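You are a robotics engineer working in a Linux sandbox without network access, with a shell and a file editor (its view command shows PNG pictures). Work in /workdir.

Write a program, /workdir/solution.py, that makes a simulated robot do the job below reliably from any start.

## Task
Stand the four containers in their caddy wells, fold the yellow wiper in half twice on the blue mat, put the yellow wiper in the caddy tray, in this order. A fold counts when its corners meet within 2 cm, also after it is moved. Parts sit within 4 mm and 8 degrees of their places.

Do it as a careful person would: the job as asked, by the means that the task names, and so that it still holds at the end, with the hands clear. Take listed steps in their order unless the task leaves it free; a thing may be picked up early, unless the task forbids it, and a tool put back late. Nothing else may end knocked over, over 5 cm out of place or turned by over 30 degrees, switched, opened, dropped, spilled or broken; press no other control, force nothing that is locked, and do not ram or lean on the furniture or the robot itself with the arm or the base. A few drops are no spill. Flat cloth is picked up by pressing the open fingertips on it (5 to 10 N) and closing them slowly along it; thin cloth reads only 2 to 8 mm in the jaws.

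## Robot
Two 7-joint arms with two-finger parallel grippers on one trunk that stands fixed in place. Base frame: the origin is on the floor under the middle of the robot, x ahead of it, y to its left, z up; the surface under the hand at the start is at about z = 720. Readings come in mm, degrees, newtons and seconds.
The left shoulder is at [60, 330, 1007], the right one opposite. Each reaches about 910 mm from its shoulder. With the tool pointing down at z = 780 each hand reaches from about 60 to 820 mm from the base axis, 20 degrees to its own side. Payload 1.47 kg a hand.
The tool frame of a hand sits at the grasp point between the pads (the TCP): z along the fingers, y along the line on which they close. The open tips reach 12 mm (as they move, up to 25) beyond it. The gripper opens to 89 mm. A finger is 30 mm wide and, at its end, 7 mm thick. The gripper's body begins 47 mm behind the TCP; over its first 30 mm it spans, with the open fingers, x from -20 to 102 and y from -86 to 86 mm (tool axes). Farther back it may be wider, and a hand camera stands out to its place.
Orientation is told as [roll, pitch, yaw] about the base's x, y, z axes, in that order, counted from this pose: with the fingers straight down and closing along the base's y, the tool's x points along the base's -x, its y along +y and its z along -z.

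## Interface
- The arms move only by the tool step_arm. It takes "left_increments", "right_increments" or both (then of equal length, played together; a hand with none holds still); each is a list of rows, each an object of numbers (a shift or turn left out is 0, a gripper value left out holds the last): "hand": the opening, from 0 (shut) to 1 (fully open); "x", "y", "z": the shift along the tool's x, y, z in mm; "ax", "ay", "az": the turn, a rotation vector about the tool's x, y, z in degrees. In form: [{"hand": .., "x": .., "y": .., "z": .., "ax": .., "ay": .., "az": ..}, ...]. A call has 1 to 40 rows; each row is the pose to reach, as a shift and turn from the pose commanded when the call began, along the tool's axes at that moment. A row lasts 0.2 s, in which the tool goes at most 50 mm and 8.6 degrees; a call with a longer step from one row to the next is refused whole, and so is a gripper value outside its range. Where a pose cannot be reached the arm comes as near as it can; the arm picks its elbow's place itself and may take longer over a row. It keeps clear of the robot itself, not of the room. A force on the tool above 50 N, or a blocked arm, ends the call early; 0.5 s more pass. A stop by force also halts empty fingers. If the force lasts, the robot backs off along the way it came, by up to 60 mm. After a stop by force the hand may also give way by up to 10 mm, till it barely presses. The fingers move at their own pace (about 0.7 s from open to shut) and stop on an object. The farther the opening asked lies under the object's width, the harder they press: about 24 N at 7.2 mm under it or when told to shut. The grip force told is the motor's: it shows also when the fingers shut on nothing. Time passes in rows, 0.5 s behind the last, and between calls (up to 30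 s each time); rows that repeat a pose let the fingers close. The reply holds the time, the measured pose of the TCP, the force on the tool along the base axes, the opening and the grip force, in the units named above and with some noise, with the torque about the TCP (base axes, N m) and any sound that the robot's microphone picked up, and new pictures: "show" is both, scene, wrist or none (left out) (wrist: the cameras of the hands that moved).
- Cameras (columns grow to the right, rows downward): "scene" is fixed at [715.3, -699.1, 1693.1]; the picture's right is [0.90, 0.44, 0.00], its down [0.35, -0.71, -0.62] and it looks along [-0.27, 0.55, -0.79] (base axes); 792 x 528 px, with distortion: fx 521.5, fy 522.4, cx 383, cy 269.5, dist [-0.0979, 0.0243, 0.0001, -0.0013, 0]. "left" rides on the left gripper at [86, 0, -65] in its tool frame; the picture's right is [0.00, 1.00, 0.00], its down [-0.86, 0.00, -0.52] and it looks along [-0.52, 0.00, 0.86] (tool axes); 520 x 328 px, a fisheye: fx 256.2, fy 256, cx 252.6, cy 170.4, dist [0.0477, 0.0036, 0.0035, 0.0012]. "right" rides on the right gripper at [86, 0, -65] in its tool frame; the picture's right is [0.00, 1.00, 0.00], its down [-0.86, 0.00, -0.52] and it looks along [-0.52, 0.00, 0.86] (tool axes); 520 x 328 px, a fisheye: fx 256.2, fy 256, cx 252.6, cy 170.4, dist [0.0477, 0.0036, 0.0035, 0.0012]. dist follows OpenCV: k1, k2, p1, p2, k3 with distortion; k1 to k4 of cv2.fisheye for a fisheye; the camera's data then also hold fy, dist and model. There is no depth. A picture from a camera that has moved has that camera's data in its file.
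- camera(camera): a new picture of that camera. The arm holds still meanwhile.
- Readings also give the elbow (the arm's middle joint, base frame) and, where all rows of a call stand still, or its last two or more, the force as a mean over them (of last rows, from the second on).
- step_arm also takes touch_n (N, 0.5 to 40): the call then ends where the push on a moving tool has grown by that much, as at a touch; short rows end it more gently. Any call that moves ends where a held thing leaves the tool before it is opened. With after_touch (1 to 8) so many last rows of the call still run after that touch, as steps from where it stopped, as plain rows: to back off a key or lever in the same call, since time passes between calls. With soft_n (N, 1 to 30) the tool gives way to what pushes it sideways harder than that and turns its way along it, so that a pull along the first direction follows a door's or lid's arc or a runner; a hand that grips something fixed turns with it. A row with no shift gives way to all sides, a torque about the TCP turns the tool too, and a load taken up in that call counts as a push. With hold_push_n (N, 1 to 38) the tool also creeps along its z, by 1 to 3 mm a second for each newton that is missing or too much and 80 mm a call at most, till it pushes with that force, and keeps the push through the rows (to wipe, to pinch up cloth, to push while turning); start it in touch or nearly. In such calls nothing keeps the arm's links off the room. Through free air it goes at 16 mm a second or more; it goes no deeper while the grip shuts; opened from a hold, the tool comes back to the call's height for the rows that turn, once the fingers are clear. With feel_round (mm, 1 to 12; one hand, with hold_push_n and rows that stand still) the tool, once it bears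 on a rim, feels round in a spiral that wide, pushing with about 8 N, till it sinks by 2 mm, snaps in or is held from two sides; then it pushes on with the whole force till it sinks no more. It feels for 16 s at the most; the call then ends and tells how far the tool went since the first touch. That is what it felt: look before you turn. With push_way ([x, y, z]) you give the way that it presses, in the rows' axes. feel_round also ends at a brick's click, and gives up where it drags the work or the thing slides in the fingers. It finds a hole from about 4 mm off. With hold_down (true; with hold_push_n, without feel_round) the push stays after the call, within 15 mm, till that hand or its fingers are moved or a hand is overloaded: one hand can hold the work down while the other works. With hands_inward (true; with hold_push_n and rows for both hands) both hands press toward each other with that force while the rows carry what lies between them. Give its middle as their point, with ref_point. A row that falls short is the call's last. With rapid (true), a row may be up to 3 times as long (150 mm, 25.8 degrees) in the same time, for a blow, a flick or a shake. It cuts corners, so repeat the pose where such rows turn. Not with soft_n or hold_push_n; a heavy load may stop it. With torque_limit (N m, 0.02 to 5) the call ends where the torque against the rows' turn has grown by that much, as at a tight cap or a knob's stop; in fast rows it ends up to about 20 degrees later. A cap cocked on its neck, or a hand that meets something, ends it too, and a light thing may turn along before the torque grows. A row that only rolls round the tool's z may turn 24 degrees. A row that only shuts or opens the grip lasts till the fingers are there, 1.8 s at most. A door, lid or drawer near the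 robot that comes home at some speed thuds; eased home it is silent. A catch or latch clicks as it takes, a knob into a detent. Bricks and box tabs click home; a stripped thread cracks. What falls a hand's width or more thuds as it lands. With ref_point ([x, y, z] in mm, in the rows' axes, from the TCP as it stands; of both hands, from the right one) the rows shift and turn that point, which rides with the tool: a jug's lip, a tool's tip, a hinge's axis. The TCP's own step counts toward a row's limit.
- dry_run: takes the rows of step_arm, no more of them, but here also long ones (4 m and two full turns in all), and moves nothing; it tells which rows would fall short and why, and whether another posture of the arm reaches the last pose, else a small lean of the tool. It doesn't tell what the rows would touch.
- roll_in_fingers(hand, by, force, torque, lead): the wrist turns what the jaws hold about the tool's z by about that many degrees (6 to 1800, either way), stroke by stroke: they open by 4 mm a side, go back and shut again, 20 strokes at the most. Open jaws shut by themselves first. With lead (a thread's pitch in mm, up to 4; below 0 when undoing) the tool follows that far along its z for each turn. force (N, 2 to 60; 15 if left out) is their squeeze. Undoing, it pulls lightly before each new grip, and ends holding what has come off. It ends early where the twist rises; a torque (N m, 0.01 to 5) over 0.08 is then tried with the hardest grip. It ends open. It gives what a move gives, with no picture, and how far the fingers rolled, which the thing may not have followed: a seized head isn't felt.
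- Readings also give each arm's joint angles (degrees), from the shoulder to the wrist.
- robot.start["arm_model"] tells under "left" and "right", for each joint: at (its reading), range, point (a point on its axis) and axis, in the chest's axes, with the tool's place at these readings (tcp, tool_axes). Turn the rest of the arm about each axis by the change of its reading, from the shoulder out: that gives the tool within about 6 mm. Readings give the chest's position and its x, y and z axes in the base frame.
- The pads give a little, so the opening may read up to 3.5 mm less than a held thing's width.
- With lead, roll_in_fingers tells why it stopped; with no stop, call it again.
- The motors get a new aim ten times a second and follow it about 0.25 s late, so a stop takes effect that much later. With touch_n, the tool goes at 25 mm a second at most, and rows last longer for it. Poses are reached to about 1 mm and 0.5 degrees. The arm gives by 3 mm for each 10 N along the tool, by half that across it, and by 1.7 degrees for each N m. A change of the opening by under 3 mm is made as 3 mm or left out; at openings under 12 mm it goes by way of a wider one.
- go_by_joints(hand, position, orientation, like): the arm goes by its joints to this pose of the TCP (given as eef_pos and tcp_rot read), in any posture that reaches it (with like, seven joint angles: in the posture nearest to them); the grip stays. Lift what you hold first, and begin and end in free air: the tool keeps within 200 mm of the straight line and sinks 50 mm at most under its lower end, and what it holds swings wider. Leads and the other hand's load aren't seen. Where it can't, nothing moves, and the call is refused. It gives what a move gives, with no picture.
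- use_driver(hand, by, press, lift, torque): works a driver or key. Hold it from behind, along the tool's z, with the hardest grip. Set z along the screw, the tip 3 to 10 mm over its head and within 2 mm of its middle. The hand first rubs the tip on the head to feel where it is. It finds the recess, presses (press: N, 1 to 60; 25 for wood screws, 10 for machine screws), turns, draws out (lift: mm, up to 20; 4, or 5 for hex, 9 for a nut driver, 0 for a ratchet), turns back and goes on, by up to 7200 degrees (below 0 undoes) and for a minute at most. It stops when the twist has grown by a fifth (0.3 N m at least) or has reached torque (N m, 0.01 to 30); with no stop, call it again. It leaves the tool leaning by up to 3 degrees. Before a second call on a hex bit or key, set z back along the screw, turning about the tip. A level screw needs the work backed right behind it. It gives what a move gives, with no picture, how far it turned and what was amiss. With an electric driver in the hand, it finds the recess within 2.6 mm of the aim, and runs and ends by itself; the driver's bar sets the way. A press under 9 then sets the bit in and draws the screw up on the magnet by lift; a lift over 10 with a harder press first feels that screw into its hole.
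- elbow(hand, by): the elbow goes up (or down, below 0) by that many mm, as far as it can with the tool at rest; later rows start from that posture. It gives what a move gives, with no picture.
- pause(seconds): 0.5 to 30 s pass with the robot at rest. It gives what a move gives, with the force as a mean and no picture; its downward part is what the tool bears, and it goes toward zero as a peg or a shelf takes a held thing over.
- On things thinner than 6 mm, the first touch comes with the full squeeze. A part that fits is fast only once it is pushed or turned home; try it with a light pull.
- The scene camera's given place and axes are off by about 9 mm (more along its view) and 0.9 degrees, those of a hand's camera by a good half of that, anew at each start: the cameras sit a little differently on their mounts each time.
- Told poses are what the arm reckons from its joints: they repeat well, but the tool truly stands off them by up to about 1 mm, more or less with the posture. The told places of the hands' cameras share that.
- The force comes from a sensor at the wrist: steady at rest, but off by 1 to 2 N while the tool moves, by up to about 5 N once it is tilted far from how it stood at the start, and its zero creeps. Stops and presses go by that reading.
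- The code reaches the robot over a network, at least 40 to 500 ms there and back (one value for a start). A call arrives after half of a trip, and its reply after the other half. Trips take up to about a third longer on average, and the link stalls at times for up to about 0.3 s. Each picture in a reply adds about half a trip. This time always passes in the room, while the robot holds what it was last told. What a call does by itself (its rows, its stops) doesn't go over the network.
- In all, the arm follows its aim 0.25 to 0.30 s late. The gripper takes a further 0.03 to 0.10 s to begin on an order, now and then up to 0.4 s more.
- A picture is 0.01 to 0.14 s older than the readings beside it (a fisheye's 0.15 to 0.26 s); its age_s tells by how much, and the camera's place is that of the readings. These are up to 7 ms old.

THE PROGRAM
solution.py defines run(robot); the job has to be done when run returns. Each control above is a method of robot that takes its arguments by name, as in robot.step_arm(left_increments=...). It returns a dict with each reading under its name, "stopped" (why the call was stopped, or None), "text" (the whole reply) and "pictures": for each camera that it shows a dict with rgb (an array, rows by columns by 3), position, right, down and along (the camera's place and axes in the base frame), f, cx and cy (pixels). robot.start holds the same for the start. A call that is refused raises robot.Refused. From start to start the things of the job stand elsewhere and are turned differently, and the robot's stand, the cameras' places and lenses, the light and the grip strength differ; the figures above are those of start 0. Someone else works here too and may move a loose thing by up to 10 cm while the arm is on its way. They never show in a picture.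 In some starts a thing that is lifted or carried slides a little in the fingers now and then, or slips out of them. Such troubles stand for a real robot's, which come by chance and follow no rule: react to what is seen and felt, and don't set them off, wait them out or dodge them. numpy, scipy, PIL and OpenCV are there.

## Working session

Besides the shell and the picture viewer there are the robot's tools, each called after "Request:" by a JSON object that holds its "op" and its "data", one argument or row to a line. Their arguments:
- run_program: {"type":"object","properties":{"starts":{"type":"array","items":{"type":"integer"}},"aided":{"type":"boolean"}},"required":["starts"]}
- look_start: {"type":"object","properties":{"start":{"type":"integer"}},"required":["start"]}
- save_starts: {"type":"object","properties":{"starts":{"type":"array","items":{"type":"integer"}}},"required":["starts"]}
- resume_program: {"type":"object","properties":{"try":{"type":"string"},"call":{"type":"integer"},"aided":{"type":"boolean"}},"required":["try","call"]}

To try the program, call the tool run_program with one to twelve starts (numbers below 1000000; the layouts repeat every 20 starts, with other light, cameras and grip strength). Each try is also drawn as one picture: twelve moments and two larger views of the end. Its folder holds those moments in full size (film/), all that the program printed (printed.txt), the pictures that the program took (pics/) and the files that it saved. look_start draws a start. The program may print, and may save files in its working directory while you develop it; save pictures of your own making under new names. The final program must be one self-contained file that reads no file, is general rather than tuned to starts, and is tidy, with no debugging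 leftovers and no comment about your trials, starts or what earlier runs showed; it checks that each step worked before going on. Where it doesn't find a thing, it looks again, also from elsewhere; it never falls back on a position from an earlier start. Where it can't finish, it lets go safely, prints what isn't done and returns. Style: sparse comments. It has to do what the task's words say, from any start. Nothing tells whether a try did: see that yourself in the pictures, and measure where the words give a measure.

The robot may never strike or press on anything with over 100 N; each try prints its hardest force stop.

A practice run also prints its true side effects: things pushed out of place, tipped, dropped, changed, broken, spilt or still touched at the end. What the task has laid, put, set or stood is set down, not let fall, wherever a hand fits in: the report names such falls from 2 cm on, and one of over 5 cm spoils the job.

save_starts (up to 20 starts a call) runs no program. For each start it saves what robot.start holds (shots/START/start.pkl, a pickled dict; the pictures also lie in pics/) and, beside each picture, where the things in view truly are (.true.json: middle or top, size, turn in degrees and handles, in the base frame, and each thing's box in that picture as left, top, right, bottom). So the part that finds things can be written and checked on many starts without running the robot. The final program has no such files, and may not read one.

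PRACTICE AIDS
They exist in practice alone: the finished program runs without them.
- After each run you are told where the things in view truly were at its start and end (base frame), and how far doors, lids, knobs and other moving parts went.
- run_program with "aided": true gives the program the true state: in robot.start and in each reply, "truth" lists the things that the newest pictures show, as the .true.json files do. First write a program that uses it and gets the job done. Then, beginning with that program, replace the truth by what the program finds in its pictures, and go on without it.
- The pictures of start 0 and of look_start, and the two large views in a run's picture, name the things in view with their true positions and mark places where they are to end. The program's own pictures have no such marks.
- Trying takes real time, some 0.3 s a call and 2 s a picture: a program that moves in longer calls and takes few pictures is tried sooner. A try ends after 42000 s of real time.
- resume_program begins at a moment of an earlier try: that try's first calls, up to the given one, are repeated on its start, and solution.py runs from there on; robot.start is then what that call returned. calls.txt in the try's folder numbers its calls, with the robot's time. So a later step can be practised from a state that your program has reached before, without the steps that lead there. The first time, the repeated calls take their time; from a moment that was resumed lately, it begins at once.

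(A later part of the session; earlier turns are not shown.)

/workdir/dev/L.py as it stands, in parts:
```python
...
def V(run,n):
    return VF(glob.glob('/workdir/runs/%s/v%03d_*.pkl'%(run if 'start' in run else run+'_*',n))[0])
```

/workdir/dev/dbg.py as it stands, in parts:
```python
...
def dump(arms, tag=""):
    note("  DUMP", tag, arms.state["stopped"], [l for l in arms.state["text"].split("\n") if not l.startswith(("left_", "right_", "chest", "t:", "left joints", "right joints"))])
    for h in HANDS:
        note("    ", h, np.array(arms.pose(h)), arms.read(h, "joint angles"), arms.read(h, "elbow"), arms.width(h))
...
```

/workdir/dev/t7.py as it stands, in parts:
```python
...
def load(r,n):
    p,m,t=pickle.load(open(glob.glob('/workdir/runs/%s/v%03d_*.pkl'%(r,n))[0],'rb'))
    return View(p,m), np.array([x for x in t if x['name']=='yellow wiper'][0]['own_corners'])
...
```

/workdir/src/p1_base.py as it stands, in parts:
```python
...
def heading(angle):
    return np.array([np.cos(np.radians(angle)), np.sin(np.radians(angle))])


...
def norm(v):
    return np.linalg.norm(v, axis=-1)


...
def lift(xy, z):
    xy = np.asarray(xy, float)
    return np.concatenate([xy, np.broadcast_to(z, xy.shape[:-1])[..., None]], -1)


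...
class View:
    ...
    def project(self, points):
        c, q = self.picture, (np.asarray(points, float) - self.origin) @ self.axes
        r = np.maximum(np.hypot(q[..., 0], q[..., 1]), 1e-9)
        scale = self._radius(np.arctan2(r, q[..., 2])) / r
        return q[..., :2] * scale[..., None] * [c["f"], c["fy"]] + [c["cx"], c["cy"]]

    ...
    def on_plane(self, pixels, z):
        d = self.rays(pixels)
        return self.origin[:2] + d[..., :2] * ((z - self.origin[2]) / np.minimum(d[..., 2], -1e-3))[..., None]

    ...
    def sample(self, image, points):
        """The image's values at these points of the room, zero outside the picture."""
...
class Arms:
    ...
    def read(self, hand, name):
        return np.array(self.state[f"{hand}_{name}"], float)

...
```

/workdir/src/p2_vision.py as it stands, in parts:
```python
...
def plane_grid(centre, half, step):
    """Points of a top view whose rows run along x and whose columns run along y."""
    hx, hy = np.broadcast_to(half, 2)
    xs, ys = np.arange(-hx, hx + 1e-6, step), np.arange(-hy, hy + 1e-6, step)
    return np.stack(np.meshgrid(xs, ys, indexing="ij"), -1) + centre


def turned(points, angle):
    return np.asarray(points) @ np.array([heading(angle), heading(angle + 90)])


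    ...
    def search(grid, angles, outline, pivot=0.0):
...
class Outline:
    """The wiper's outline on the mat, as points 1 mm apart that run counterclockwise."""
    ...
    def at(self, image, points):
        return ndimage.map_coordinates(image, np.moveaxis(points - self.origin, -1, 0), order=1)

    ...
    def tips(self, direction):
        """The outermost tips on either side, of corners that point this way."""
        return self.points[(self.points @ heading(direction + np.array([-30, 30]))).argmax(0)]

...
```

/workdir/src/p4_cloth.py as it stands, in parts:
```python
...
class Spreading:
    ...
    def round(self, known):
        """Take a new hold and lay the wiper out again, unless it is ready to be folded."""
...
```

View /workdir/dev/m.png

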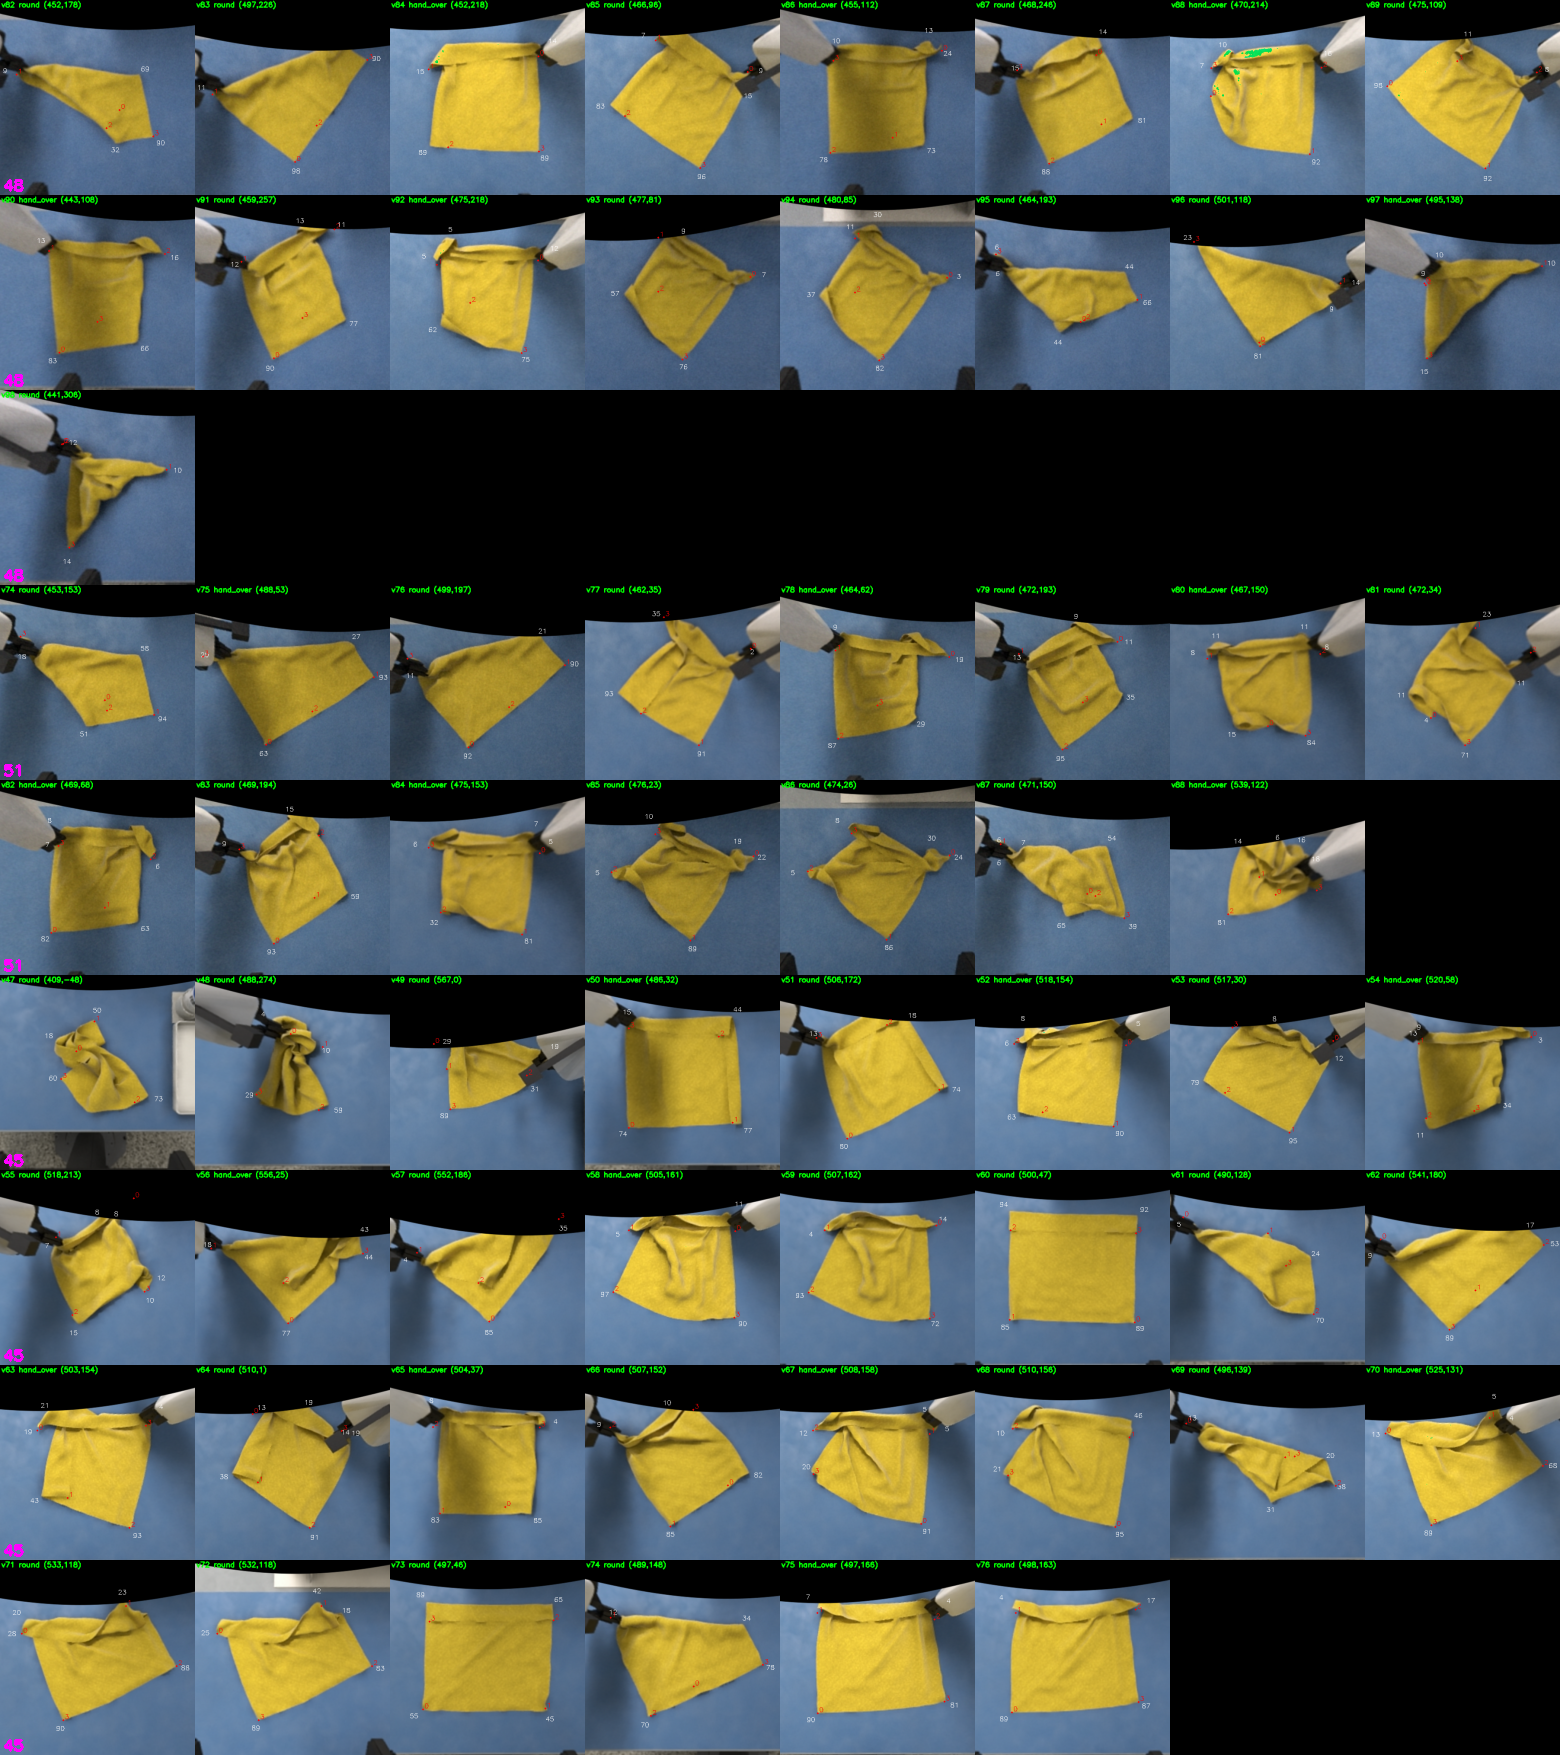

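```bash
cd /workdir; cat dev/vz.py dev/vf.py dev/L.py; python3 dev/vf.py 142_start49:58,59,62,63,64
```

```text
exec(open('/workdir/dev/L.py').read())
ims=[]
for a in sys.argv[1:]:
    r,ns=a.split(':')
    for n in ns.split(','):
        v,t=V(r,int(n)); C=np.array(t['yellow wiper']['own_corners']); uv=v.project(C); c=np.median(uv,0); S=4; H=48
        M=np.array([[S,0,S*(H-c[0])],[0,S,S*(H-c[1])]])
        im=cv2.warpAffine(v.rgb[...,::-1].astype(np.uint8),M,(2*H*S,2*H*S),flags=cv2.INTER_CUBIC)
        for i,p in enumerate(uv):
            q=tuple((M@[*p,1]).round().astype(int).tolist()); cv2.circle(im,q,2,(0,0,255),-1); cv2.putText(im,'%d:%d'%(i,C[i,2]-720),(q[0]+4,q[1]),0,.4,(0,0,255),1)
        cv2.putText(im,r+' '+n,(3,14),0,.5,(0,0,255),1); ims.append(im)
c=min(4,len(ims))
while len(ims)%c: ims.append(ims[0]*0)
cv2.imwrite('/workdir/dev/m.png',np.vstack([np.hstack(ims[i:i+c]) for i in range(0,len(ims),c)]))
import sys,glob,pickle,cv2,numpy as np
ims=[]
for a in sys.argv[1:]:
    r,ns=a.split(':')
    run=sorted(glob.glob('/workdir/runs/'+r+('' if 'start' in r else '_*')))[0]
    for n in ns.split(','):
        f=glob.glob(run+'/v%03d_*.pkl'%int(n))[0]
        im=pickle.load(open(f,'rb'))[0]['rgb'][...,::-1].copy()
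        cv2.putText(im,r+' '+f.split('/')[-1][:-4],(3,14),0,.5,(0,0,255),1); ims.append(im)
c=min(3,len(ims))
while len(ims)%c: ims.append(ims[0]*0)
cv2.imwrite('/workdir/dev/m.png',np.vstack([np.hstack(ims[i:i+c]) for i in range(0,len(ims),c)]))
import pickle,sys,time,glob,os
for f in sorted(glob.glob('/workdir/src/p*.py')): exec(open(f).read())
np.set_printoptions(precision=2,suppress=True,linewidth=170)
def note(*a): pass
_G={}
def gain_of(f):
    d,h=os.path.dirname(f),f[:-4].split('_')[-1]
    if (d,h) not in _G:
        p=pickle.load(open(sorted(glob.glob(d+'/v*_%s.pkl'%h))[0],'rb'))[0]
        _G[d,h]=white_balance(View(p,np.zeros(6),1.0))
    return _G[d,h]
def VF(f):
    p,m,t=pickle.load(open(f,'rb'))
    return View(p,m,gain_of(f)),{x['name']:x for x in (t or [])}
def V(run,n):
    return VF(glob.glob('/workdir/runs/%s/v%03d_*.pkl'%(run if 'start' in run else run+'_*',n))[0])
```

View /workdir/dev/m.png

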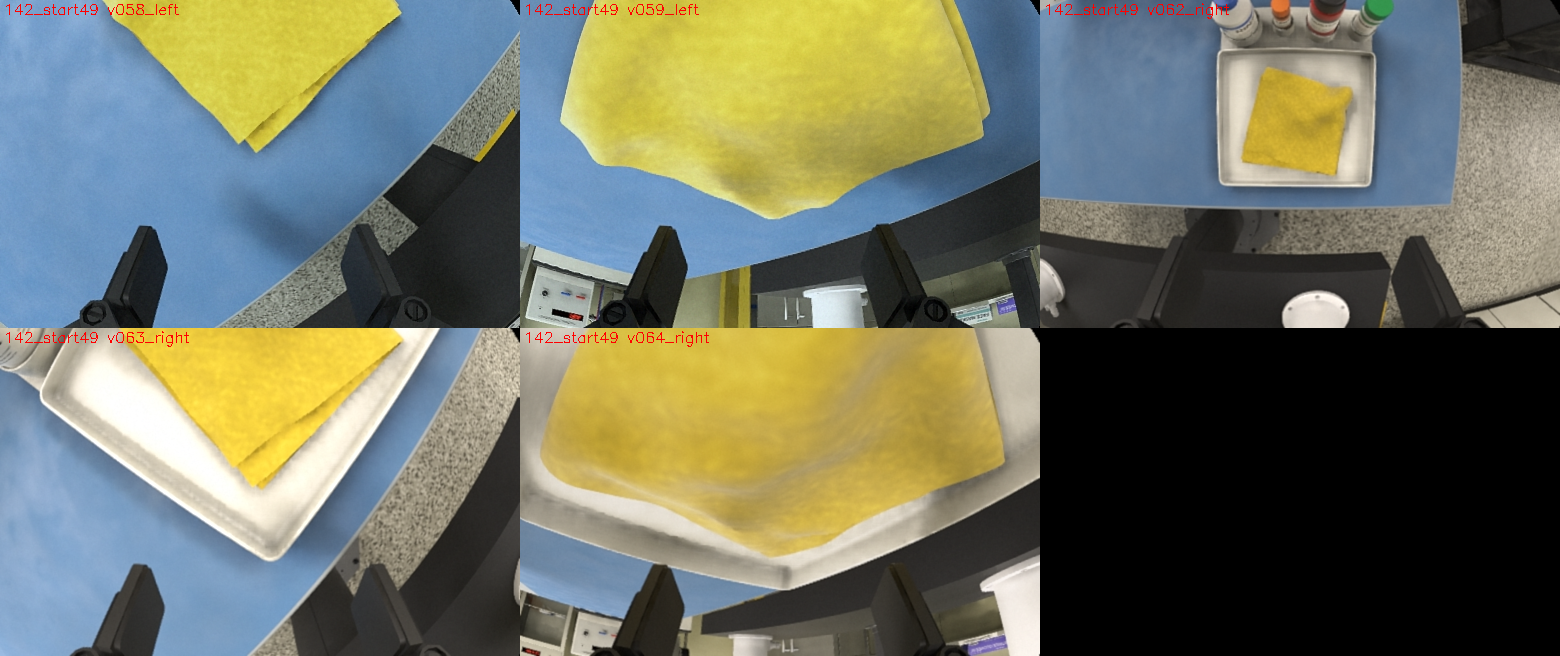

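```bash
cd /workdir; for r in 136 137 138; do python3 dev/sum.py $r | grep -E "^==|^  M|pinched" | cut -c1-260; done
```

```text
== 14:
== 20: !(the swab canister slipped ) <stopped in row 1 (right hand): the held thing left the tool; the commanded pose is now the measured on> !(the duster can slipped ) <stopped in row 17 (right hand): the held thing left the tool; the commanded pose is now th
== 21: seated 4 t179 near224
 w2.4,2.4 strip flaw 3.7 [[-151,-4,1],[-144,-1,13],[150,2,7],[145,3,1]] 4.50 w6.0,3.9 pinched v47 [[-112,72,1],[-100,75,13],[119,74,7],[114,76,1]]
  M v50 fan 12.78 curl 12.15 true ([[1,-2,1,-1],[3,-8,1,4],[5,15,1,3]],17)
  M v52 fan 14.47 curl 11.27 true ([[1,-1,1,-1],[3,-8,2,4],[4,14,1,3]],17)
  M v54 fan 14.60 curl 11.40 true ([[1,-1,1,-1],[3,-8,2,4],[4,14,1,3]],17) REDO 512.90
== 22: seated 4 t232 near325
 w2.3,2.3 strip flaw 2.2 [[149,0,1],[147,-1,5],[-147,1,3],[-149,0,1]] 7 w5.6,4.3 pinched v51 [[117,74,1],[114,74,4],[-114,77,3],[-115,76,1]]
  M v54 fan 4.64 curl 4.21 true ([[1,-1,0,1],[0,-2,0,2],[3,1,7,4]],7)
  M v58 fan 5.77 curl 3.47 true ([[2,0,-2,1],[0,-2,-2,4],[7,5,11,8]],7) PASSED 1 REDO 448.90
 w2.3,2.3 strip flaw 3.1 [[149,0,1],[-149,1,1],[-147,2,6],[147,-3,3]] 4.50 w4.0,4.0 pinched v69 [[111,80,1],[-117,74,1],[-116,74,6],[110,77,3]]
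  M v72 fan 25.60 curl 9.54 true ([[-2,1,4,-3],[-6,18,-5,-7],[5,1,10,4]],26) REDO 772.30
 w2.3,2.3 strip flaw 3.8 [[-146,2,8],[143,-2,14],[150,0,4],[-147,0,4]] 7 <stopped in row 7 (left hand): the held thing left the tool; the commanded pose is now the measured one> w11.9,4.3 <stopped in row 1 (right hand): the held thing left the tool; the comman
== 23: <stopped in row 10 (right hand): the held thing left the tool; the commanded pose is now the measured o> !(a move ended early (stopped in row 10 (right hand): the held) !(the lens fluid vial is not where it was seen ) seated 4 t337 near273
 w2.5,2.5 strip flaw 4.3 [[147,2,1],[-150,-3,1],[-145,0,1],[148,1,11]] 4.50 w12.0,3.6 w12.9,4.5 w9.5,3.6 pinched v64 [[107,85,1],[-107,79,1],[-99,81,1],[108,83,10]]
  M v67 fan 29.27 curl 3.55 true ([[0,1,-2,1],[-1,13,-10,-2],[3,1,1,1]],23) REDO 745.10
== 24: seated 4 t233 near274
 w2.6,2.6 strip flaw 5.7 [[150,3,1],[145,-11,1],[-151,1,6],[-144,7,5]] 7 w7.7,7.0 pinched v54 [[117,66,1],[114,53,1],[-114,74,5],[-105,77,4]]
  M v57 fan 17.84 curl 5.12 true ([[-3,-3,4,1],[1,6,5,-12],[1,2,8,5]],18) REDO 559.90
 w2.9,2.9 strip flaw 3.3 [[149,0,2],[-144,1,1],[-150,-2,1],[145,1,2]] 4.50 w7.7,6.1 pinched v65 [[117,76,2],[-107,77,2],[-114,75,1],[113,77,2]]
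  M v68 fan 14.95 curl 3.76 true ([[1,-2,2,-1],[0,-8,3,4],[2,5,4,2]],12)
  M v72 fan 6.67 curl 5.73 true ([[1,-2,2,0],[-2,-3,2,2],[6,11,8,7]],7) PASSED 2 REDO 911.40
== 25: !(the duster can slipped ) seated 4 t254 near274
 w2.6,2.6 strip flaw 2.9 [[151,0,3],[144,2,1],[-152,-2,10],[-144,0,7]] 4.50 w7.0,3.5 pinched v57 [[119,75,3],[114,77,1],[-114,73,11],[-107,75,7]]
  M v60 fan 7.75 curl 11.99 true ([[2,2,-2,-2],[-1,2,5,-5],[1,5,16,10]],17)
  M v62 fan 8.67 curl 10.59 true ([[1,1,0,-2],[-1,1,5,-6],[1,5,13,9]],13)
  M v64 fan 13.46 curl 10.06 true ([[1,1,-1,-2],[-1,2,5,-6],[1,5,13,9]],14) REDO 542.60
 w2.6,2.6 strip flaw 4.4 [[150,2,5],[-146,1,2],[-150,-4,1],[146,1,1]] 7 w8.0,6.4 <stopped in row 1 (left hand): the held thing left the tool; the commanded pose is now the measured one> w10.2,4.5 <stopped in row 1 (right hand): the held thing left the tool; th
== 27: seated 4 t248 near274
== 28: seated 4 t288 near224
 w2.4,2.4 strip flaw 1.9 [[150,0,1],[-149,0,1],[-147,0,3],[146,0,4]] 7 w6.0,3.6 pinched v56 [[115,74,1],[-111,74,1],[-110,75,3],[109,75,4]]
  M v59 fan 7.56 curl 1.74 true ([[-1,3,3,-4],[7,4,1,-12],[1,1,2,1]],19)
  M v63 fan 13.98 curl 3.15 true ([[2,1,-4,0],[6,5,-5,-7],[6,8,9,5]],13) PASSED 1 REDO 610.80
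 w2.4,2.4 strip flaw 1.7 [[-151,-2,1],[-145,2,6],[151,-1,6],[144,1,1]] 4.50 w4.3,3.6 pinched v75 [[-117,72,1],[-107,74,7],[120,73,5],[114,74,1]]
  M v78 fan 22.16 curl 10.95 true ([[5,-2,0,-2],[15,-5,-6,-4],[2,15,1,3]],25) REDO 970.10
== 31: seated 4 t164 near224
 w2.4,2.4 strip flaw 4.0 [[144,-3,20],[-142,2,2],[-148,-2,1],[146,3,2]] 4.50 w4.4,4.4 pinched v49 [[113,67,20],[-102,79,3],[-112,76,1],[117,73,2]]
  M v52 fan 9.51 curl 10.09 true ([[2,-4,2,1],[-2,-5,4,3],[1,7,3,2]],12)
  M v54 fan 15.55 curl 5.47 true ([[2,-3,1,0],[-1,-8,5,4],[1,6,3,2]],14)
  M v58 fan 9.64 curl 7.62 true ([[2,-5,2,1],[-1,-5,4,3],[5,12,8,6]],12) PASSED 1 REDO 655.30
== 33: seated 4 t256 near424
 w2.3,2.3 strip flaw 4.1 [[151,1,7],[140,2,1],[-152,-3,1],[-140,1,7]] 4.50 w10.7,3.6 <stopped in row 1 (left hand): the held thing left the tool; the commanded pose is now the measured one> w10.7,4.4 w10.7,4.0 pinched v63 [[121,76,5],[114,75,1],[-111,75,1],[-1
  M v66 fan 33.27 curl 5.30 true ([[3,-4,3,-2],[-4,13,11,-20],[1,2,3,9]],34) REDO 830.40
== 37: <stopped in row 5 (left hand): the held thing left the tool; the commanded pose is now the measured one> !(a move ended early (stopped in row 5 (left hand): the held t) seated 4 t283 near325
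 w2.4,2.4 strip flaw 4.4 [[-150,-4,4],[-145,2,1],[150,0,9],[145,2,1]] 4.50 w8.0,3.6 <stopped in row 1 (right hand): the held thing left the tool; the commanded pose is now the measured on> w5.3,3.6 pinched v70 [[-114,73,3],[-103,78,1],[117,72,9],[117,71,1]]
  M v73 fan 17.09 curl 7.90 true ([[1,-2,0,1],[6,-8,-1,3],[10,4,1,5]],16) REDO 814.40
== 38: seated 4 t182 near224
== 20: !(the swab canister did not go into its well ) seated 4 t394 near274
 w2.4,2.4 strip flaw 1.7 [[-147,0,7],[147,-2,4],[150,1,2],[-149,1,1]] 7 w6.4,4.1 pinched v86 [[-114,76,6],[117,72,3],[120,76,2],[-115,76,1]]
  M v89 fan 4.70 curl 2.25 true ([[-1,-1,1,1],[-1,0,-1,2],[9,1,2,4]],8)
  M v93 fan 5.74 curl 4.46 true ([[-1,-1,1,0],[-1,-2,0,3],[15,5,6,7]],10) PASSED 1 REDO 759.10
 w2.4,2.4 strip flaw 3.1 [[149,0,1],[-148,-1,1],[-149,1,3],[149,0,3]] 4.50 w5.2,3.2 <stopped in row 1 (left hand): the held thing left the tool; the commanded pose is now the measured one> w6.0,4.3 pinched v101 [[109,84,1],[-113,73,3],[-102,80,2],[106,86,2]]
  M v104 fan 23.03 curl 3.22 true ([[3,-2,-4,3],[0,12,-4,-8],[2,8,5,1]],22) REDO 1080.10
== 26: !(the swab canister slipped ) seated 4 t216 near224
 w2.2,2.2 strip flaw 4.5 [[148,2,1],[147,1,3],[-145,-1,16],[-150,-1,2]] 7 w4.1,4.1 pinched v50 [[117,73,1],[105,76,2],[-110,68,16],[-114,70,2]]
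  M v53 fan 14.03 curl 20.15 true ([[4,-2,-6,5],[10,-8,-1,-1],[1,1,26,5]],29)
  M v55 fan 11.73 curl 16.03 true ([[1,-4,-1,3],[10,-8,-1,-1],[1,1,18,5]],20)
  M v57 fan 13.80 curl 15.78 true ([[1,-4,-1,3],[10,-8,-1,-1],[1,1,18,5]],20) REDO 516.00
== 27: <stopped in row 8 (right hand): the held thing left the tool; the commanded pose is now the measured on> !(a move ended early (stopped in row 8 (right hand): the held ) !(the duster can slipped ) <left hand : row 5 (row 5: the arm is stretched; short by
 w2.3,2.3 strip flaw 3.1 [[149,1,1],[147,0,3],[-146,-1,14],[-149,0,1]] 4.50 w5.7,4.0 pinched v65 [[118,74,1],[114,73,3],[-114,71,14],[-117,73,1]]
  M v68 fan 6.72 curl 14.52 true ([[2,0,-4,2],[-1,-2,0,3],[2,1,19,4]],18)
  M v70 fan 6.74 curl 14.40 true ([[2,-1,-3,2],[-1,-2,-1,3],[2,1,18,4]],17)
  M v72 fan 6.69 curl 14.02 true ([[2,-1,-3,1],[-1,-2,0,3],[2,1,17,4]],16)
  M v76 fan 4.68 curl 13.83 true ([[3,2,-5,1],[0,-2,0,3],[7,5,21,8]],17) PASSED 1 REDO 739.60
 w2.3,2.7 strip flaw 2.2 [[149,1,2],[-143,1,12],[-151,-3,1],[145,1,1]] 7 w8.4,3.6 pinched v95 [[117,76,2],[-104,75,11],[-115,73,1],[114,76,1]]
  M v98 fan 20.36 curl 15.35 true ([[0,-3,2,1],[-3,-9,8,4],[1,18,2,1]],23) REDO 1312.80
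== 29: !(the duster can did not go into its well ) seated 4 t255 near274
== 30: !(the rinse bottle is not where it was seen ) seated 4 t247 near268
 w4.0,2.9 w2.9,2.9 strip flaw 2.9 [[-150,1,1],[145,-2,4],[150,-3,10],[-145,4,1]] 7 w11.2,5.6 <stopped in row 1 (left hand): the held thing left the tool; the commanded pose is now the measured one> w11.2,4.5 <stopped in row 1 (left hand): the held thing left t
 w2.4,6.1 w2.9,2.9 strip flaw 6.7 [[-153,0,5],[-143,2,3],[151,-2,3],[144,0,1]] 4.50 w4.5,5.6 pinched v74 [[-116,73,5],[-103,76,2],[118,72,3],[113,73,1]]
  M v77 fan 20.99 curl 9.37 true ([[4,-3,-1,0],[3,-11,2,7],[9,4,1,3]],18) REDO 1147.60
== 32: seated 4 t322 near374
 w2.5,2.5 strip flaw 3.6 [[148,1,1],[-149,1,1],[-147,0,6],[147,-2,3]] 7 w4.8,4.0 pinched v56 [[113,78,1],[-111,73,1],[-100,81,3],[113,75,3]]
  M v59 fan 9.64 curl 1.00 true ([[-4,5,4,-6],[1,1,-5,3],[2,3,7,1]],14)
  M v63 fan 3.75 curl -1.39 true ([[-2,6,-3,0],[1,4,-6,2],[7,7,16,5]],16) PASSED 1 REDO 630.10
== 33: seated 4 t256 near424
 w2.3,2.3 strip flaw 3.0 [[-142,-4,21],[-150,2,1],[147,2,1],[146,1,3]] 4.50 w5.7,3.6 pinched v75 [[-107,70,21],[-115,75,1],[118,74,1],[118,72,3]]
  M v78 fan 41.93 curl 12.63 true ([[-3,2,1,0],[-10,29,-10,-9],[21,1,5,3]],45) REDO 1155.10
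== 34: seated 4 t253 near225
 w2.4,2.4 strip flaw 3.9 [[150,-1,1],[-149,0,1],[-147,1,2],[146,-1,3]] 7 <stopped in row 6 (left hand): the held thing left the tool; the commanded pose is now the measured one> w4.8,3.6 pinched v51 [[124,63,1],[-113,69,1],[-112,70,3],[119,64,3]]
  M v54 fan 4.70 curl 0.22 true ([[-2,1,4,-3],[1,3,0,-4],[1,2,4,1]],8)
  M v58 fan 6.56 curl 3.43 true ([[0,0,1,-1],[0,1,2,-3],[6,7,9,5]],6) PASSED 1 REDO 540.40
 w2.4,4.3 w2.9,2.9 strip flaw 4.9 [[-149,-6,6],[-145,1,8],[151,2,1],[144,3,4]] 4.50 w5.3,6.0 pinched v68 [[-115,65,7],[-111,71,9],[115,73,1],[104,74,3]]
  M v71 fan 21.86 curl 5.68 true ([[-1,2,3,-4],[3,5,5,-13],[9,8,2,2]],20) REDO 879.80
 w2.4,2.4 strip flaw 2.8 [[147,-2,4],[148,-1,5],[-147,3,3],[-148,0,3]] 7 w7.9,8.4 pinched v80 [[114,73,4],[109,74,5],[-116,77,3],[-117,76,2]]
  M v83 fan 6.83 curl 6.27 true ([[9,-42,17,16],[7,-23,6,11],[1,5,7,7]],67)
  M v85 fan 6.86 curl 3.63 true ([[9,-42,17,16],[7,-23,6,11],[1,5,5,5]],67)
  M v89 fan 4.82 curl 9.86 true ([[6,-24,8,10],[5,-19,6,9],[5,11,14,14]],45) PASSED 3 RESULT True 1257.80
== 35: RESULT False 35.50
== 36: seated 4 t218 near224
 w2.2,2.2 strip flaw 3.1 [[148,2,1],[147,1,3],[-145,-2,15],[-150,-1,3]] 7 w4.8,3.7 pinched v52 [[117,76,1],[104,78,2],[-107,73,13],[-112,72,3]]
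  M v55 fan 19.24 curl 12.08 true ([[6,-1,-3,-2],[1,-16,3,12],[1,3,18,5]],28) REDO 484.40
== 38: <stopped in row 6 (right hand): the held thing left the tool; the commanded pose is now the measured on> !(a move ended early (stopped in row 6 (right hand): the held ) !(the duster can did not go into its well ) !(the swab canister did not go into its 
 w2.6,2.6 strip flaw 2.6 [[149,0,4],[146,-2,5],[-147,1,4],[-149,1,1]] 7 w5.6,4.0 pinched v124 [[118,70,4],[112,67,5],[-114,70,4],[-116,69,1]]
  M v127 fan 13.11 curl 5.81 true ([[3,-5,1,1],[10,-8,-1,-1],[1,3,8,2]],20)
  M v131 fan 14.97 curl 6.54 true ([[1,-3,1,1],[5,-8,2,1],[5,8,11,7]],14) PASSED 1 REDO 1263.70
== 39: !(the lens fluid vial did not go into its well ) seated 4 t228 near225
 w2.4,2.4 strip flaw 3.1 [[-150,-3,1],[145,2,5],[148,-1,9],[-144,2,4]] 4.50 w8.0,3.8 pinched v60 [[-115,71,1],[113,74,5],[115,71,9],[-107,75,4]]
  M v63 fan 19.37 curl 6.71 true ([[2,0,-2,0],[7,3,-2,-9],[2,2,2,9]],18) REDO 669.60
 w2.4,2.4 strip flaw 3.5 [[-151,-3,5],[-145,1,7],[150,1,8],[145,1,3]] 7 w8.4,6.6 pinched v79 [[-112,71,5],[-106,75,8],[120,75,6],[115,75,2]]
  M v82 fan 11.57 curl 10.55 true ([[0,-3,3,0],[4,-6,0,2],[13,14,1,3]],15)
  M v84 fan 12.36 curl 8.32 true ([[0,-3,2,0],[4,-6,0,2],[11,12,1,3]],13)
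  M v88 fan 9.44 curl 9.64 true ([[-1,-6,6,2],[5,-6,0,1],[18,18,6,8]],18) PASSED 2 REDO 1161.70
```

```bash
cd /workdir; cat > dev/t22.py <<'E'
exec(open('/workdir/dev/L.py').read())
import re
S=[]
for d in sorted(glob.glob('/workdir/runs/13[78]_start*')+glob.glob('/workdir/runs/14[2-9]_start*')):
    diag=None
    for l in open(d+'/log.txt'):
        if 'PACKET' in l: diag=float(re.search(r'diagonal (\S+)',l)[1]); stag=float(re.search(r'stagger (\S+)',l)[1])
        m=re.search(r'MEASURE v(\d+) fan (\S+) curl (\S+)',l)
        if m:
            v,t=V(d.split('/')[-1],int(m[1])-1)
            if not t: continue
            C=np.array(t['yellow wiper']['own_corners']); tray=C[:,2].min()>723.5
            z=725 if tray else 721
            o=Outline(v,np.median(C[:,:2],0),0,z); tip=o.tips(diag).mean(0)
            S.append(dict(run=d.split('/')[-1],n=int(m[1])-1,diag=diag,tip=tip,C=C,z=z,fan=float(m[2]),curl=float(m[3]),stag=stag,true=norm(C[:,None]-C).max(),tray=tray))
pickle.dump(S,open('/workdir/dev/tips.pkl','wb')); print(len(S))
E
python3 dev/t22.py; cat > dev/t23.py <<'E'
exec(open('/workdir/dev/L.py').read())
S=pickle.load(open('/workdir/dev/tips.pkl','rb'))
ims=[]
for s in S:
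    if s['tray']!=int(sys.argv[1]) or max(s['fan'],s['curl'])>21: continue
    v,_=V(s['run'],s['n'])
    g=plane_grid([40,40],55,0.43); P=s['tip']+turned(g,s['diag']+135)
    im=v.sample(v.rgb,lift(P,s['z']+3)); sh=np.log(im[...,1]+10); m=np.median(sh[100:200,100:200])
    out=cv2.cvtColor(np.clip(150+(sh-m)*500,0,255).astype(np.uint8),cv2.COLOR_GRAY2BGR)
    for i,c in enumerate(s['C']):
        q=v.on_plane(v.project(c),s['z']+3); q=(turned(q-s['tip'],-s['diag']-135)+15)/0.43
        cv2.circle(out,(int(q[1]),int(q[0])),2,(0,0,255),-1)
    cv2.putText(out,'%s v%d t%d f%d c%d s%d'%(s['run'].replace('_start','/'),s['n'],s['true'],s['fan'],s['curl'],s['stag']),(3,250),0,.42,(255,0,0),1)
    ims.append(out)
while len(ims)%6: ims.append(ims[0]*0)
cv2.imwrite('/workdir/dev/m.png',np.vstack([np.hstack(ims[i:i+6]) for i in range(0,len(ims),6)]))
E
python3 dev/t23.py 1
```

```text
69
```

View /workdir/dev/m.png

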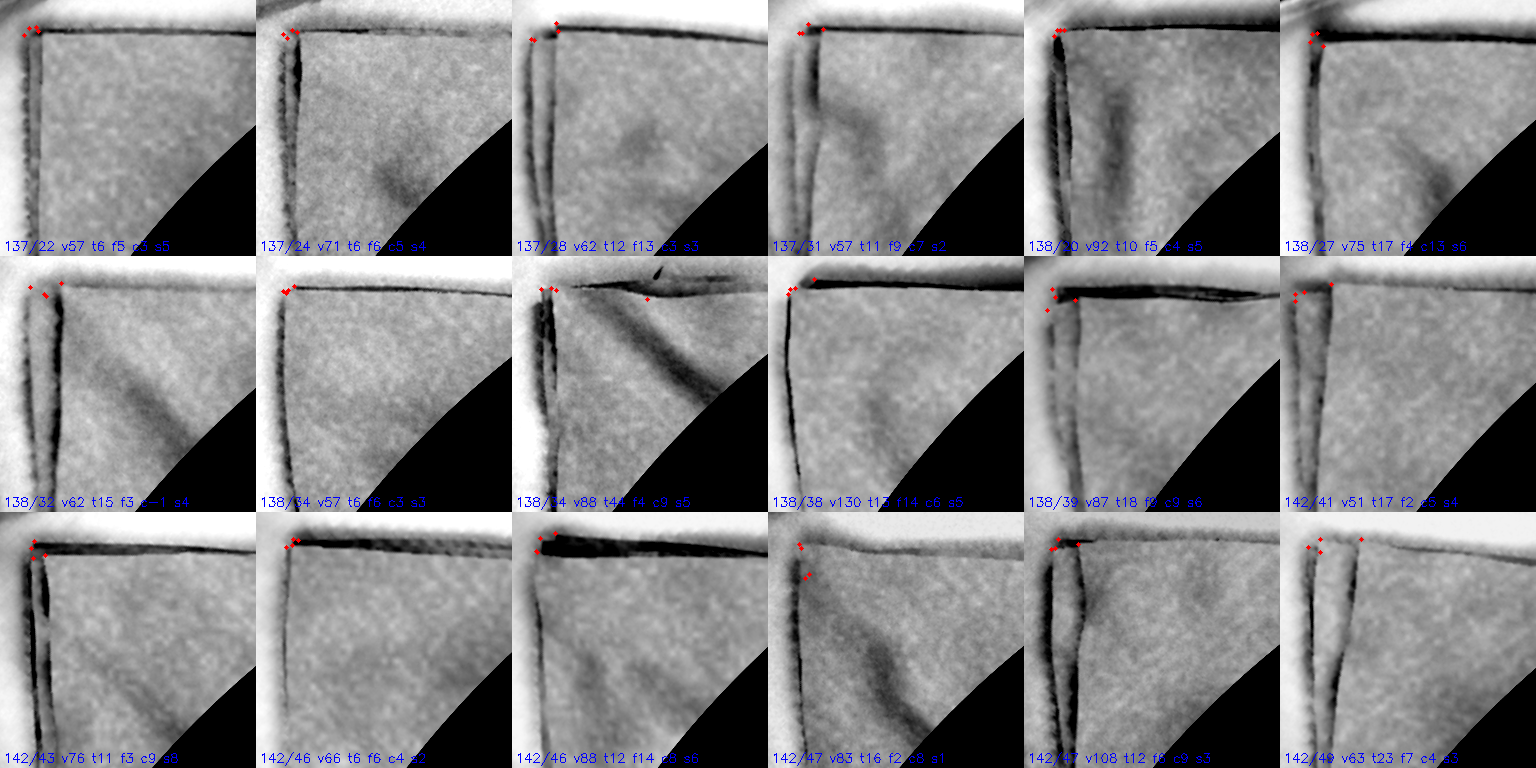

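```bash
cd /workdir; python3 dev/t23.py 0; cat > dev/t24.py <<'E'
exec(open('/workdir/dev/L.py').read())
S=pickle.load(open('/workdir/dev/tips.pkl','rb'))
def setback(o,tip,direction):
    res=[]
    for side in (-45,45):
        along,inward=-heading(direction+side),-heading(direction-side)
        depths,slopes,steps=np.arange(7,40.),np.linspace(-.25,.25,11),np.arange(8,50,2.)
        lines=tip+steps[:,None]*along+(depths[:,None,None]+slopes[:,None]*steps)[...,None]*inward
        a,b,c=(o.at(o.shade,lines+k*inward) for k in(-3.5,0,3.5))
        ok=o.at(o.depth,lines)>5
        dark=np.median((np.minimum(a,c)-b)*ok,-1).max(1)
        res.append((depths[dark.argmax()],round(float(dark.max()),3)))
    return res
for s in S:
    if max(s['fan'],s['curl'])>21: continue
    v,_=V(s['run'],s['n']); o=Outline(v,s['tip'],0,s['z'])
    L=turned(s['C'][:,:2]-s['tip'],-s['diag']-135)
    print(s['run'],s['n'],'T' if s['tray'] else 'm','true %.0f fan %.0f curl %.0f stag %.0f'%(s['true'],s['fan'],s['curl'],s['stag']),np.array(setback(o,s['tip'],s['diag'])).tolist(),L[:,::-1].T.round().astype(int).tolist())
E
python3 dev/t24.py
```

```text
137_start21 49 m true 17 fan 13 curl 12 stag 8 [[7.0, -0.001], [38.0, 0.004]] [[-3, 7, -2, -2], [1, -4, 0, 3]]
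137_start21 51 m true 17 fan 14 curl 11 stag 8 [[8.0, -0.0], [38.0, 0.005]] [[-3, 7, -2, -2], [2, -4, 1, 4]]
137_start21 53 m true 17 fan 15 curl 11 stag 8 [[19.0, -0.001], [38.0, 0.005]] [[-3, 7, -2, -2], [2, -4, 1, 4]]
137_start22 53 m true 7 fan 5 curl 4 stag 6 [[7.0, 0.006], [34.0, 0.005]] [[1, 4, 1, -1], [-4, -4, -3, -2]]
137_start22 57 T true 7 fan 6 curl 3 stag 6 [[8.0, 0.005], [36.0, 0.008]] [[-2, 1, 2, -4], [-3, -3, -1, 0]]
137_start24 56 m true 18 fan 18 curl 5 stag 6 [[7.0, 0.011], [23.0, 0.003]] [[2, -2, -7, 7], [6, 9, 3, -6]]
137_start24 67 m true 12 fan 15 curl 4 stag 8 [[39.0, 0.004], [18.0, 0.002]] [[-2, 5, -5, -4], [1, -3, 2, 5]]
137_start24 71 T true 7 fan 7 curl 6 stag 4 [[16.0, 0.003], [39.0, 0.002]] [[1, 3, -3, -1], [-2, -1, 0, 2]]
137_start25 59 m true 17 fan 8 curl 12 stag 4 [[7.0, 0.014], [15.0, 0.005]] [[2, 0, 0, 8], [-4, -2, 3, -4]]
137_start25 61 m true 13 fan 9 curl 11 stag 4 [[7.0, 0.04], [23.0, 0.004]] [[2, 1, -1, 8], [-4, -2, 1, -5]]
137_start25 63 m true 14 fan 13 curl 10 stag 4 [[35.0, 0.002], [15.0, 0.003]] [[-1, -3, -3, 5], [-4, -2, 2, -5]]
137_start28 58 m true 19 fan 8 curl 2 stag 4 [[28.0, 0.005], [23.0, 0.002]] [[-1, -2, 1, 15], [4, -1, -3, -7]]
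137_start28 62 T true 13 fan 14 curl 3 stag 4 [[7.0, 0.057], [27.0, 0.002]] [[-7, -5, 5, 4], [2, 3, -1, -5]]
137_start31 51 m true 12 fan 10 curl 10 stag 2 [[7.0, 0.073], [30.0, 0.003]] [[2, 9, -2, 0], [-4, -2, 0, 0]]
137_start31 53 m true 14 fan 16 curl 5 stag 2 [[7.0, 0.0], [7.0, 0.0]] [[-1, 7, -5, -3], [-3, -4, 2, 2]]
137_start31 57 T true 12 fan 10 curl 8 stag 2 [[7.0, 0.006], [34.0, 0.002]] [[2, 10, -1, 0], [-4, -2, 0, -1]]
137_start37 72 m true 16 fan 17 curl 8 stag 4 [[7.0, 0.042], [38.0, 0.008]] [[-7, 5, -2, -5], [2, -6, -2, 0]]
138_start20 88 m true 8 fan 5 curl 2 stag 6 [[29.0, 0.005], [37.0, 0.008]] [[2, 1, 0, -2], [-2, -1, -3, -1]]
138_start20 92 T true 10 fan 6 curl 4 stag 6 [[25.0, 0.011], [35.0, 0.004]] [[1, 2, -1, -2], [-1, -2, -2, 1]]
138_start26 52 m true 29 fan 14 curl 20 stag 4 [[7.0, 0.0], [7.0, 0.0]] [[-4, 13, 11, 3], [3, -6, 2, -6]]
138_start26 54 m true 20 fan 12 curl 16 stag 4 [[26.0, 0.003], [26.0, 0.002]] [[-4, 12, 5, 3], [3, -6, -3, -6]]
138_start26 56 m true 20 fan 14 curl 16 stag 4 [[26.0, 0.002], [26.0, 0.003]] [[-5, 11, 4, 2], [4, -5, -2, -5]]
138_start27 67 m true 18 fan 7 curl 15 stag 6 [[23.0, 0.003], [9.0, 0.005]] [[0, 3, 4, -2], [-2, -1, 3, 1]]
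138_start27 69 m true 17 fan 7 curl 14 stag 6 [[25.0, 0.003], [35.0, 0.005]] [[0, 3, 4, -2], [-3, -2, 1, 0]]
138_start27 71 m true 16 fan 7 curl 14 stag 6 [[26.0, 0.003], [35.0, 0.006]] [[0, 3, 3, -2], [-3, -2, 1, 0]]
138_start27 75 T true 17 fan 5 curl 14 stag 6 [[8.0, 0.001], [32.0, 0.006]] [[-1, 1, 4, -2], [0, -1, 5, 3]]
138_start27 97 m true 23 fan 20 curl 15 stag 6 [[7.0, 0.016], [17.0, 0.003]] [[1, 7, -7, -3], [-2, -4, 4, 2]]
138_start30 76 m true 18 fan 21 curl 9 stag 10 [[8.0, 0.073], [18.0, 0.005]] [[-8, 7, -4, -8], [-1, -6, 1, 4]]
138_start32 58 m true 14 fan 10 curl 1 stag 11 [[7.0, 0.0], [23.0, 0.001]] [[3, -3, 1, 3], [6, -1, -4, 9]]
138_start32 62 T true 16 fan 4 curl -1 stag 4 [[11.0, 0.135], [7.0, 0.0]] [[5, -2, 11, 4], [2, -1, -2, 1]]
138_start34 53 m true 8 fan 5 curl 0 stag 6 [[7.0, 0.0], [27.0, 0.003]] [[3, 0, 0, 7], [5, 4, 0, 2]]
138_start34 57 T true 6 fan 7 curl 3 stag 3 [[38.0, 0.001], [14.0, 0.003]] [[-1, -2, -3, 1], [0, 1, 0, -2]]
138_start34 82 m true 67 fan 7 curl 6 stag 6 [[7.0, 0.0], [7.0, 0.0]] [[8, 64, 2, 0], [5, 19, -2, 2]]
138_start34 84 m true 67 fan 7 curl 4 stag 6 [[7.0, 0.0], [7.0, 0.0]] [[7, 64, 2, -1], [5, 20, -2, 3]]
138_start34 88 T true 45 fan 5 curl 10 stag 5 [[7.0, 0.001], [31.0, 0.001]] [[4, 43, 2, -2], [0, 4, -1, 0]]
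138_start36 54 m true 28 fan 19 curl 12 stag 15 [[16.0, 0.002], [17.0, 0.002]] [[-9, 8, -4, -11], [1, -6, 9, 14]]
138_start38 126 m true 20 fan 13 curl 6 stag 5 [[17.0, 0.001], [25.0, 0.003]] [[-5, 14, 4, 4], [3, -4, -4, -4]]
138_start38 130 T true 14 fan 15 curl 7 stag 5 [[17.0, 0.001], [27.0, 0.004]] [[-7, 5, -5, -3], [1, -5, 0, -1]]
138_start39 62 m true 18 fan 19 curl 7 stag 6 [[7.0, 0.083], [31.0, 0.005]] [[-7, -3, 2, 6], [4, 1, -1, -7]]
138_start39 81 m true 15 fan 12 curl 11 stag 4 [[7.0, 0.0], [12.0, 0.004]] [[-2, 7, -1, -1], [2, -4, -3, 0]]
138_start39 83 m true 13 fan 12 curl 8 stag 4 [[27.0, 0.0], [10.0, 0.003]] [[-3, 6, -1, -2], [1, -3, -3, 0]]
138_start39 87 T true 18 fan 9 curl 10 stag 6 [[7.0, 0.035], [16.0, 0.005]] [[-2, 9, -3, -1], [8, 4, -1, 3]]
142_start41 46 m true 17 fan 17 curl 5 stag 10 [[7.0, 0.03], [22.0, 0.005]] [[-1, -4, -6, 8], [3, 6, 2, -5]]
142_start41 51 T true 18 fan 3 curl 6 stag 4 [[7.0, 0.043], [25.0, 0.004]] [[-5, -8, -8, 7], [1, 5, 2, -3]]
142_start43 71 m true 6 fan 6 curl 9 stag 4 [[39.0, 0.006], [13.0, 0.001]] [[1, -2, -1, 0], [-3, -2, -3, -3]]
142_start43 76 T true 11 fan 4 curl 9 stag 8 [[15.0, 0.002], [20.0, 0.003]] [[5, 0, -1, 0], [4, 6, 1, -2]]
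142_start45 81 m true 23 fan 16 curl 17 stag 5 [[35.0, 0.001], [7.0, 0.0]] [[-6, 7, 5, -5], [2, -4, -3, 7]]
142_start46 61 m true 6 fan 3 curl 4 stag 6 [[39.0, 0.001], [11.0, 0.002]] [[0, -1, 0, 3], [1, 1, -2, 1]]
142_start46 66 T true 6 fan 7 curl 5 stag 2 [[37.0, 0.004], [14.0, 0.001]] [[0, -2, 1, 3], [-4, 0, -1, -3]]
142_start46 83 m true 12 fan 9 curl 6 stag 4 [[7.0, 0.0], [13.0, 0.002]] [[2, 9, -1, -2], [-4, -3, 0, 1]]
142_start46 88 T true 12 fan 15 curl 9 stag 6 [[26.0, 0.001], [21.0, 0.004]] [[-4, 3, -2, -4], [2, -6, -3, 2]]
142_start47 78 m true 17 fan 3 curl 6 stag 16 [[30.0, 0.001], [13.0, 0.003]] [[2, -2, -1, 2], [15, 1, -1, 15]]
142_start47 83 T true 16 fan 3 curl 9 stag 2 [[7.0, 0.0], [12.0, 0.001]] [[1, -1, -1, 3], [13, 0, -1, 12]]
142_start47 103 m true 14 fan 15 curl 9 stag 6 [[9.0, 0.04], [19.0, 0.004]] [[-6, 5, -3, -5], [2, -4, -1, 4]]
142_start47 108 T true 12 fan 7 curl 10 stag 4 [[7.0, 0.048], [26.0, 0.006]] [[-2, 8, 0, -2], [2, -1, -4, 1]]
142_start48 79 m true 19 fan 19 curl 9 stag 8 [[8.0, 0.069], [18.0, 0.005]] [[-6, 9, -1, -2], [4, -3, 3, 5]]
142_start49 58 m true 13 fan 3 curl 4 stag 8 [[7.0, 0.026], [18.0, 0.004]] [[-6, 6, -1, -2], [-1, -4, 1, 5]]
142_start49 63 T true 23 fan 8 curl 5 stag 4 [[17.0, 0.063], [20.0, 0.005]] [[3, 20, -3, 3], [-3, -3, 0, 2]]
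```

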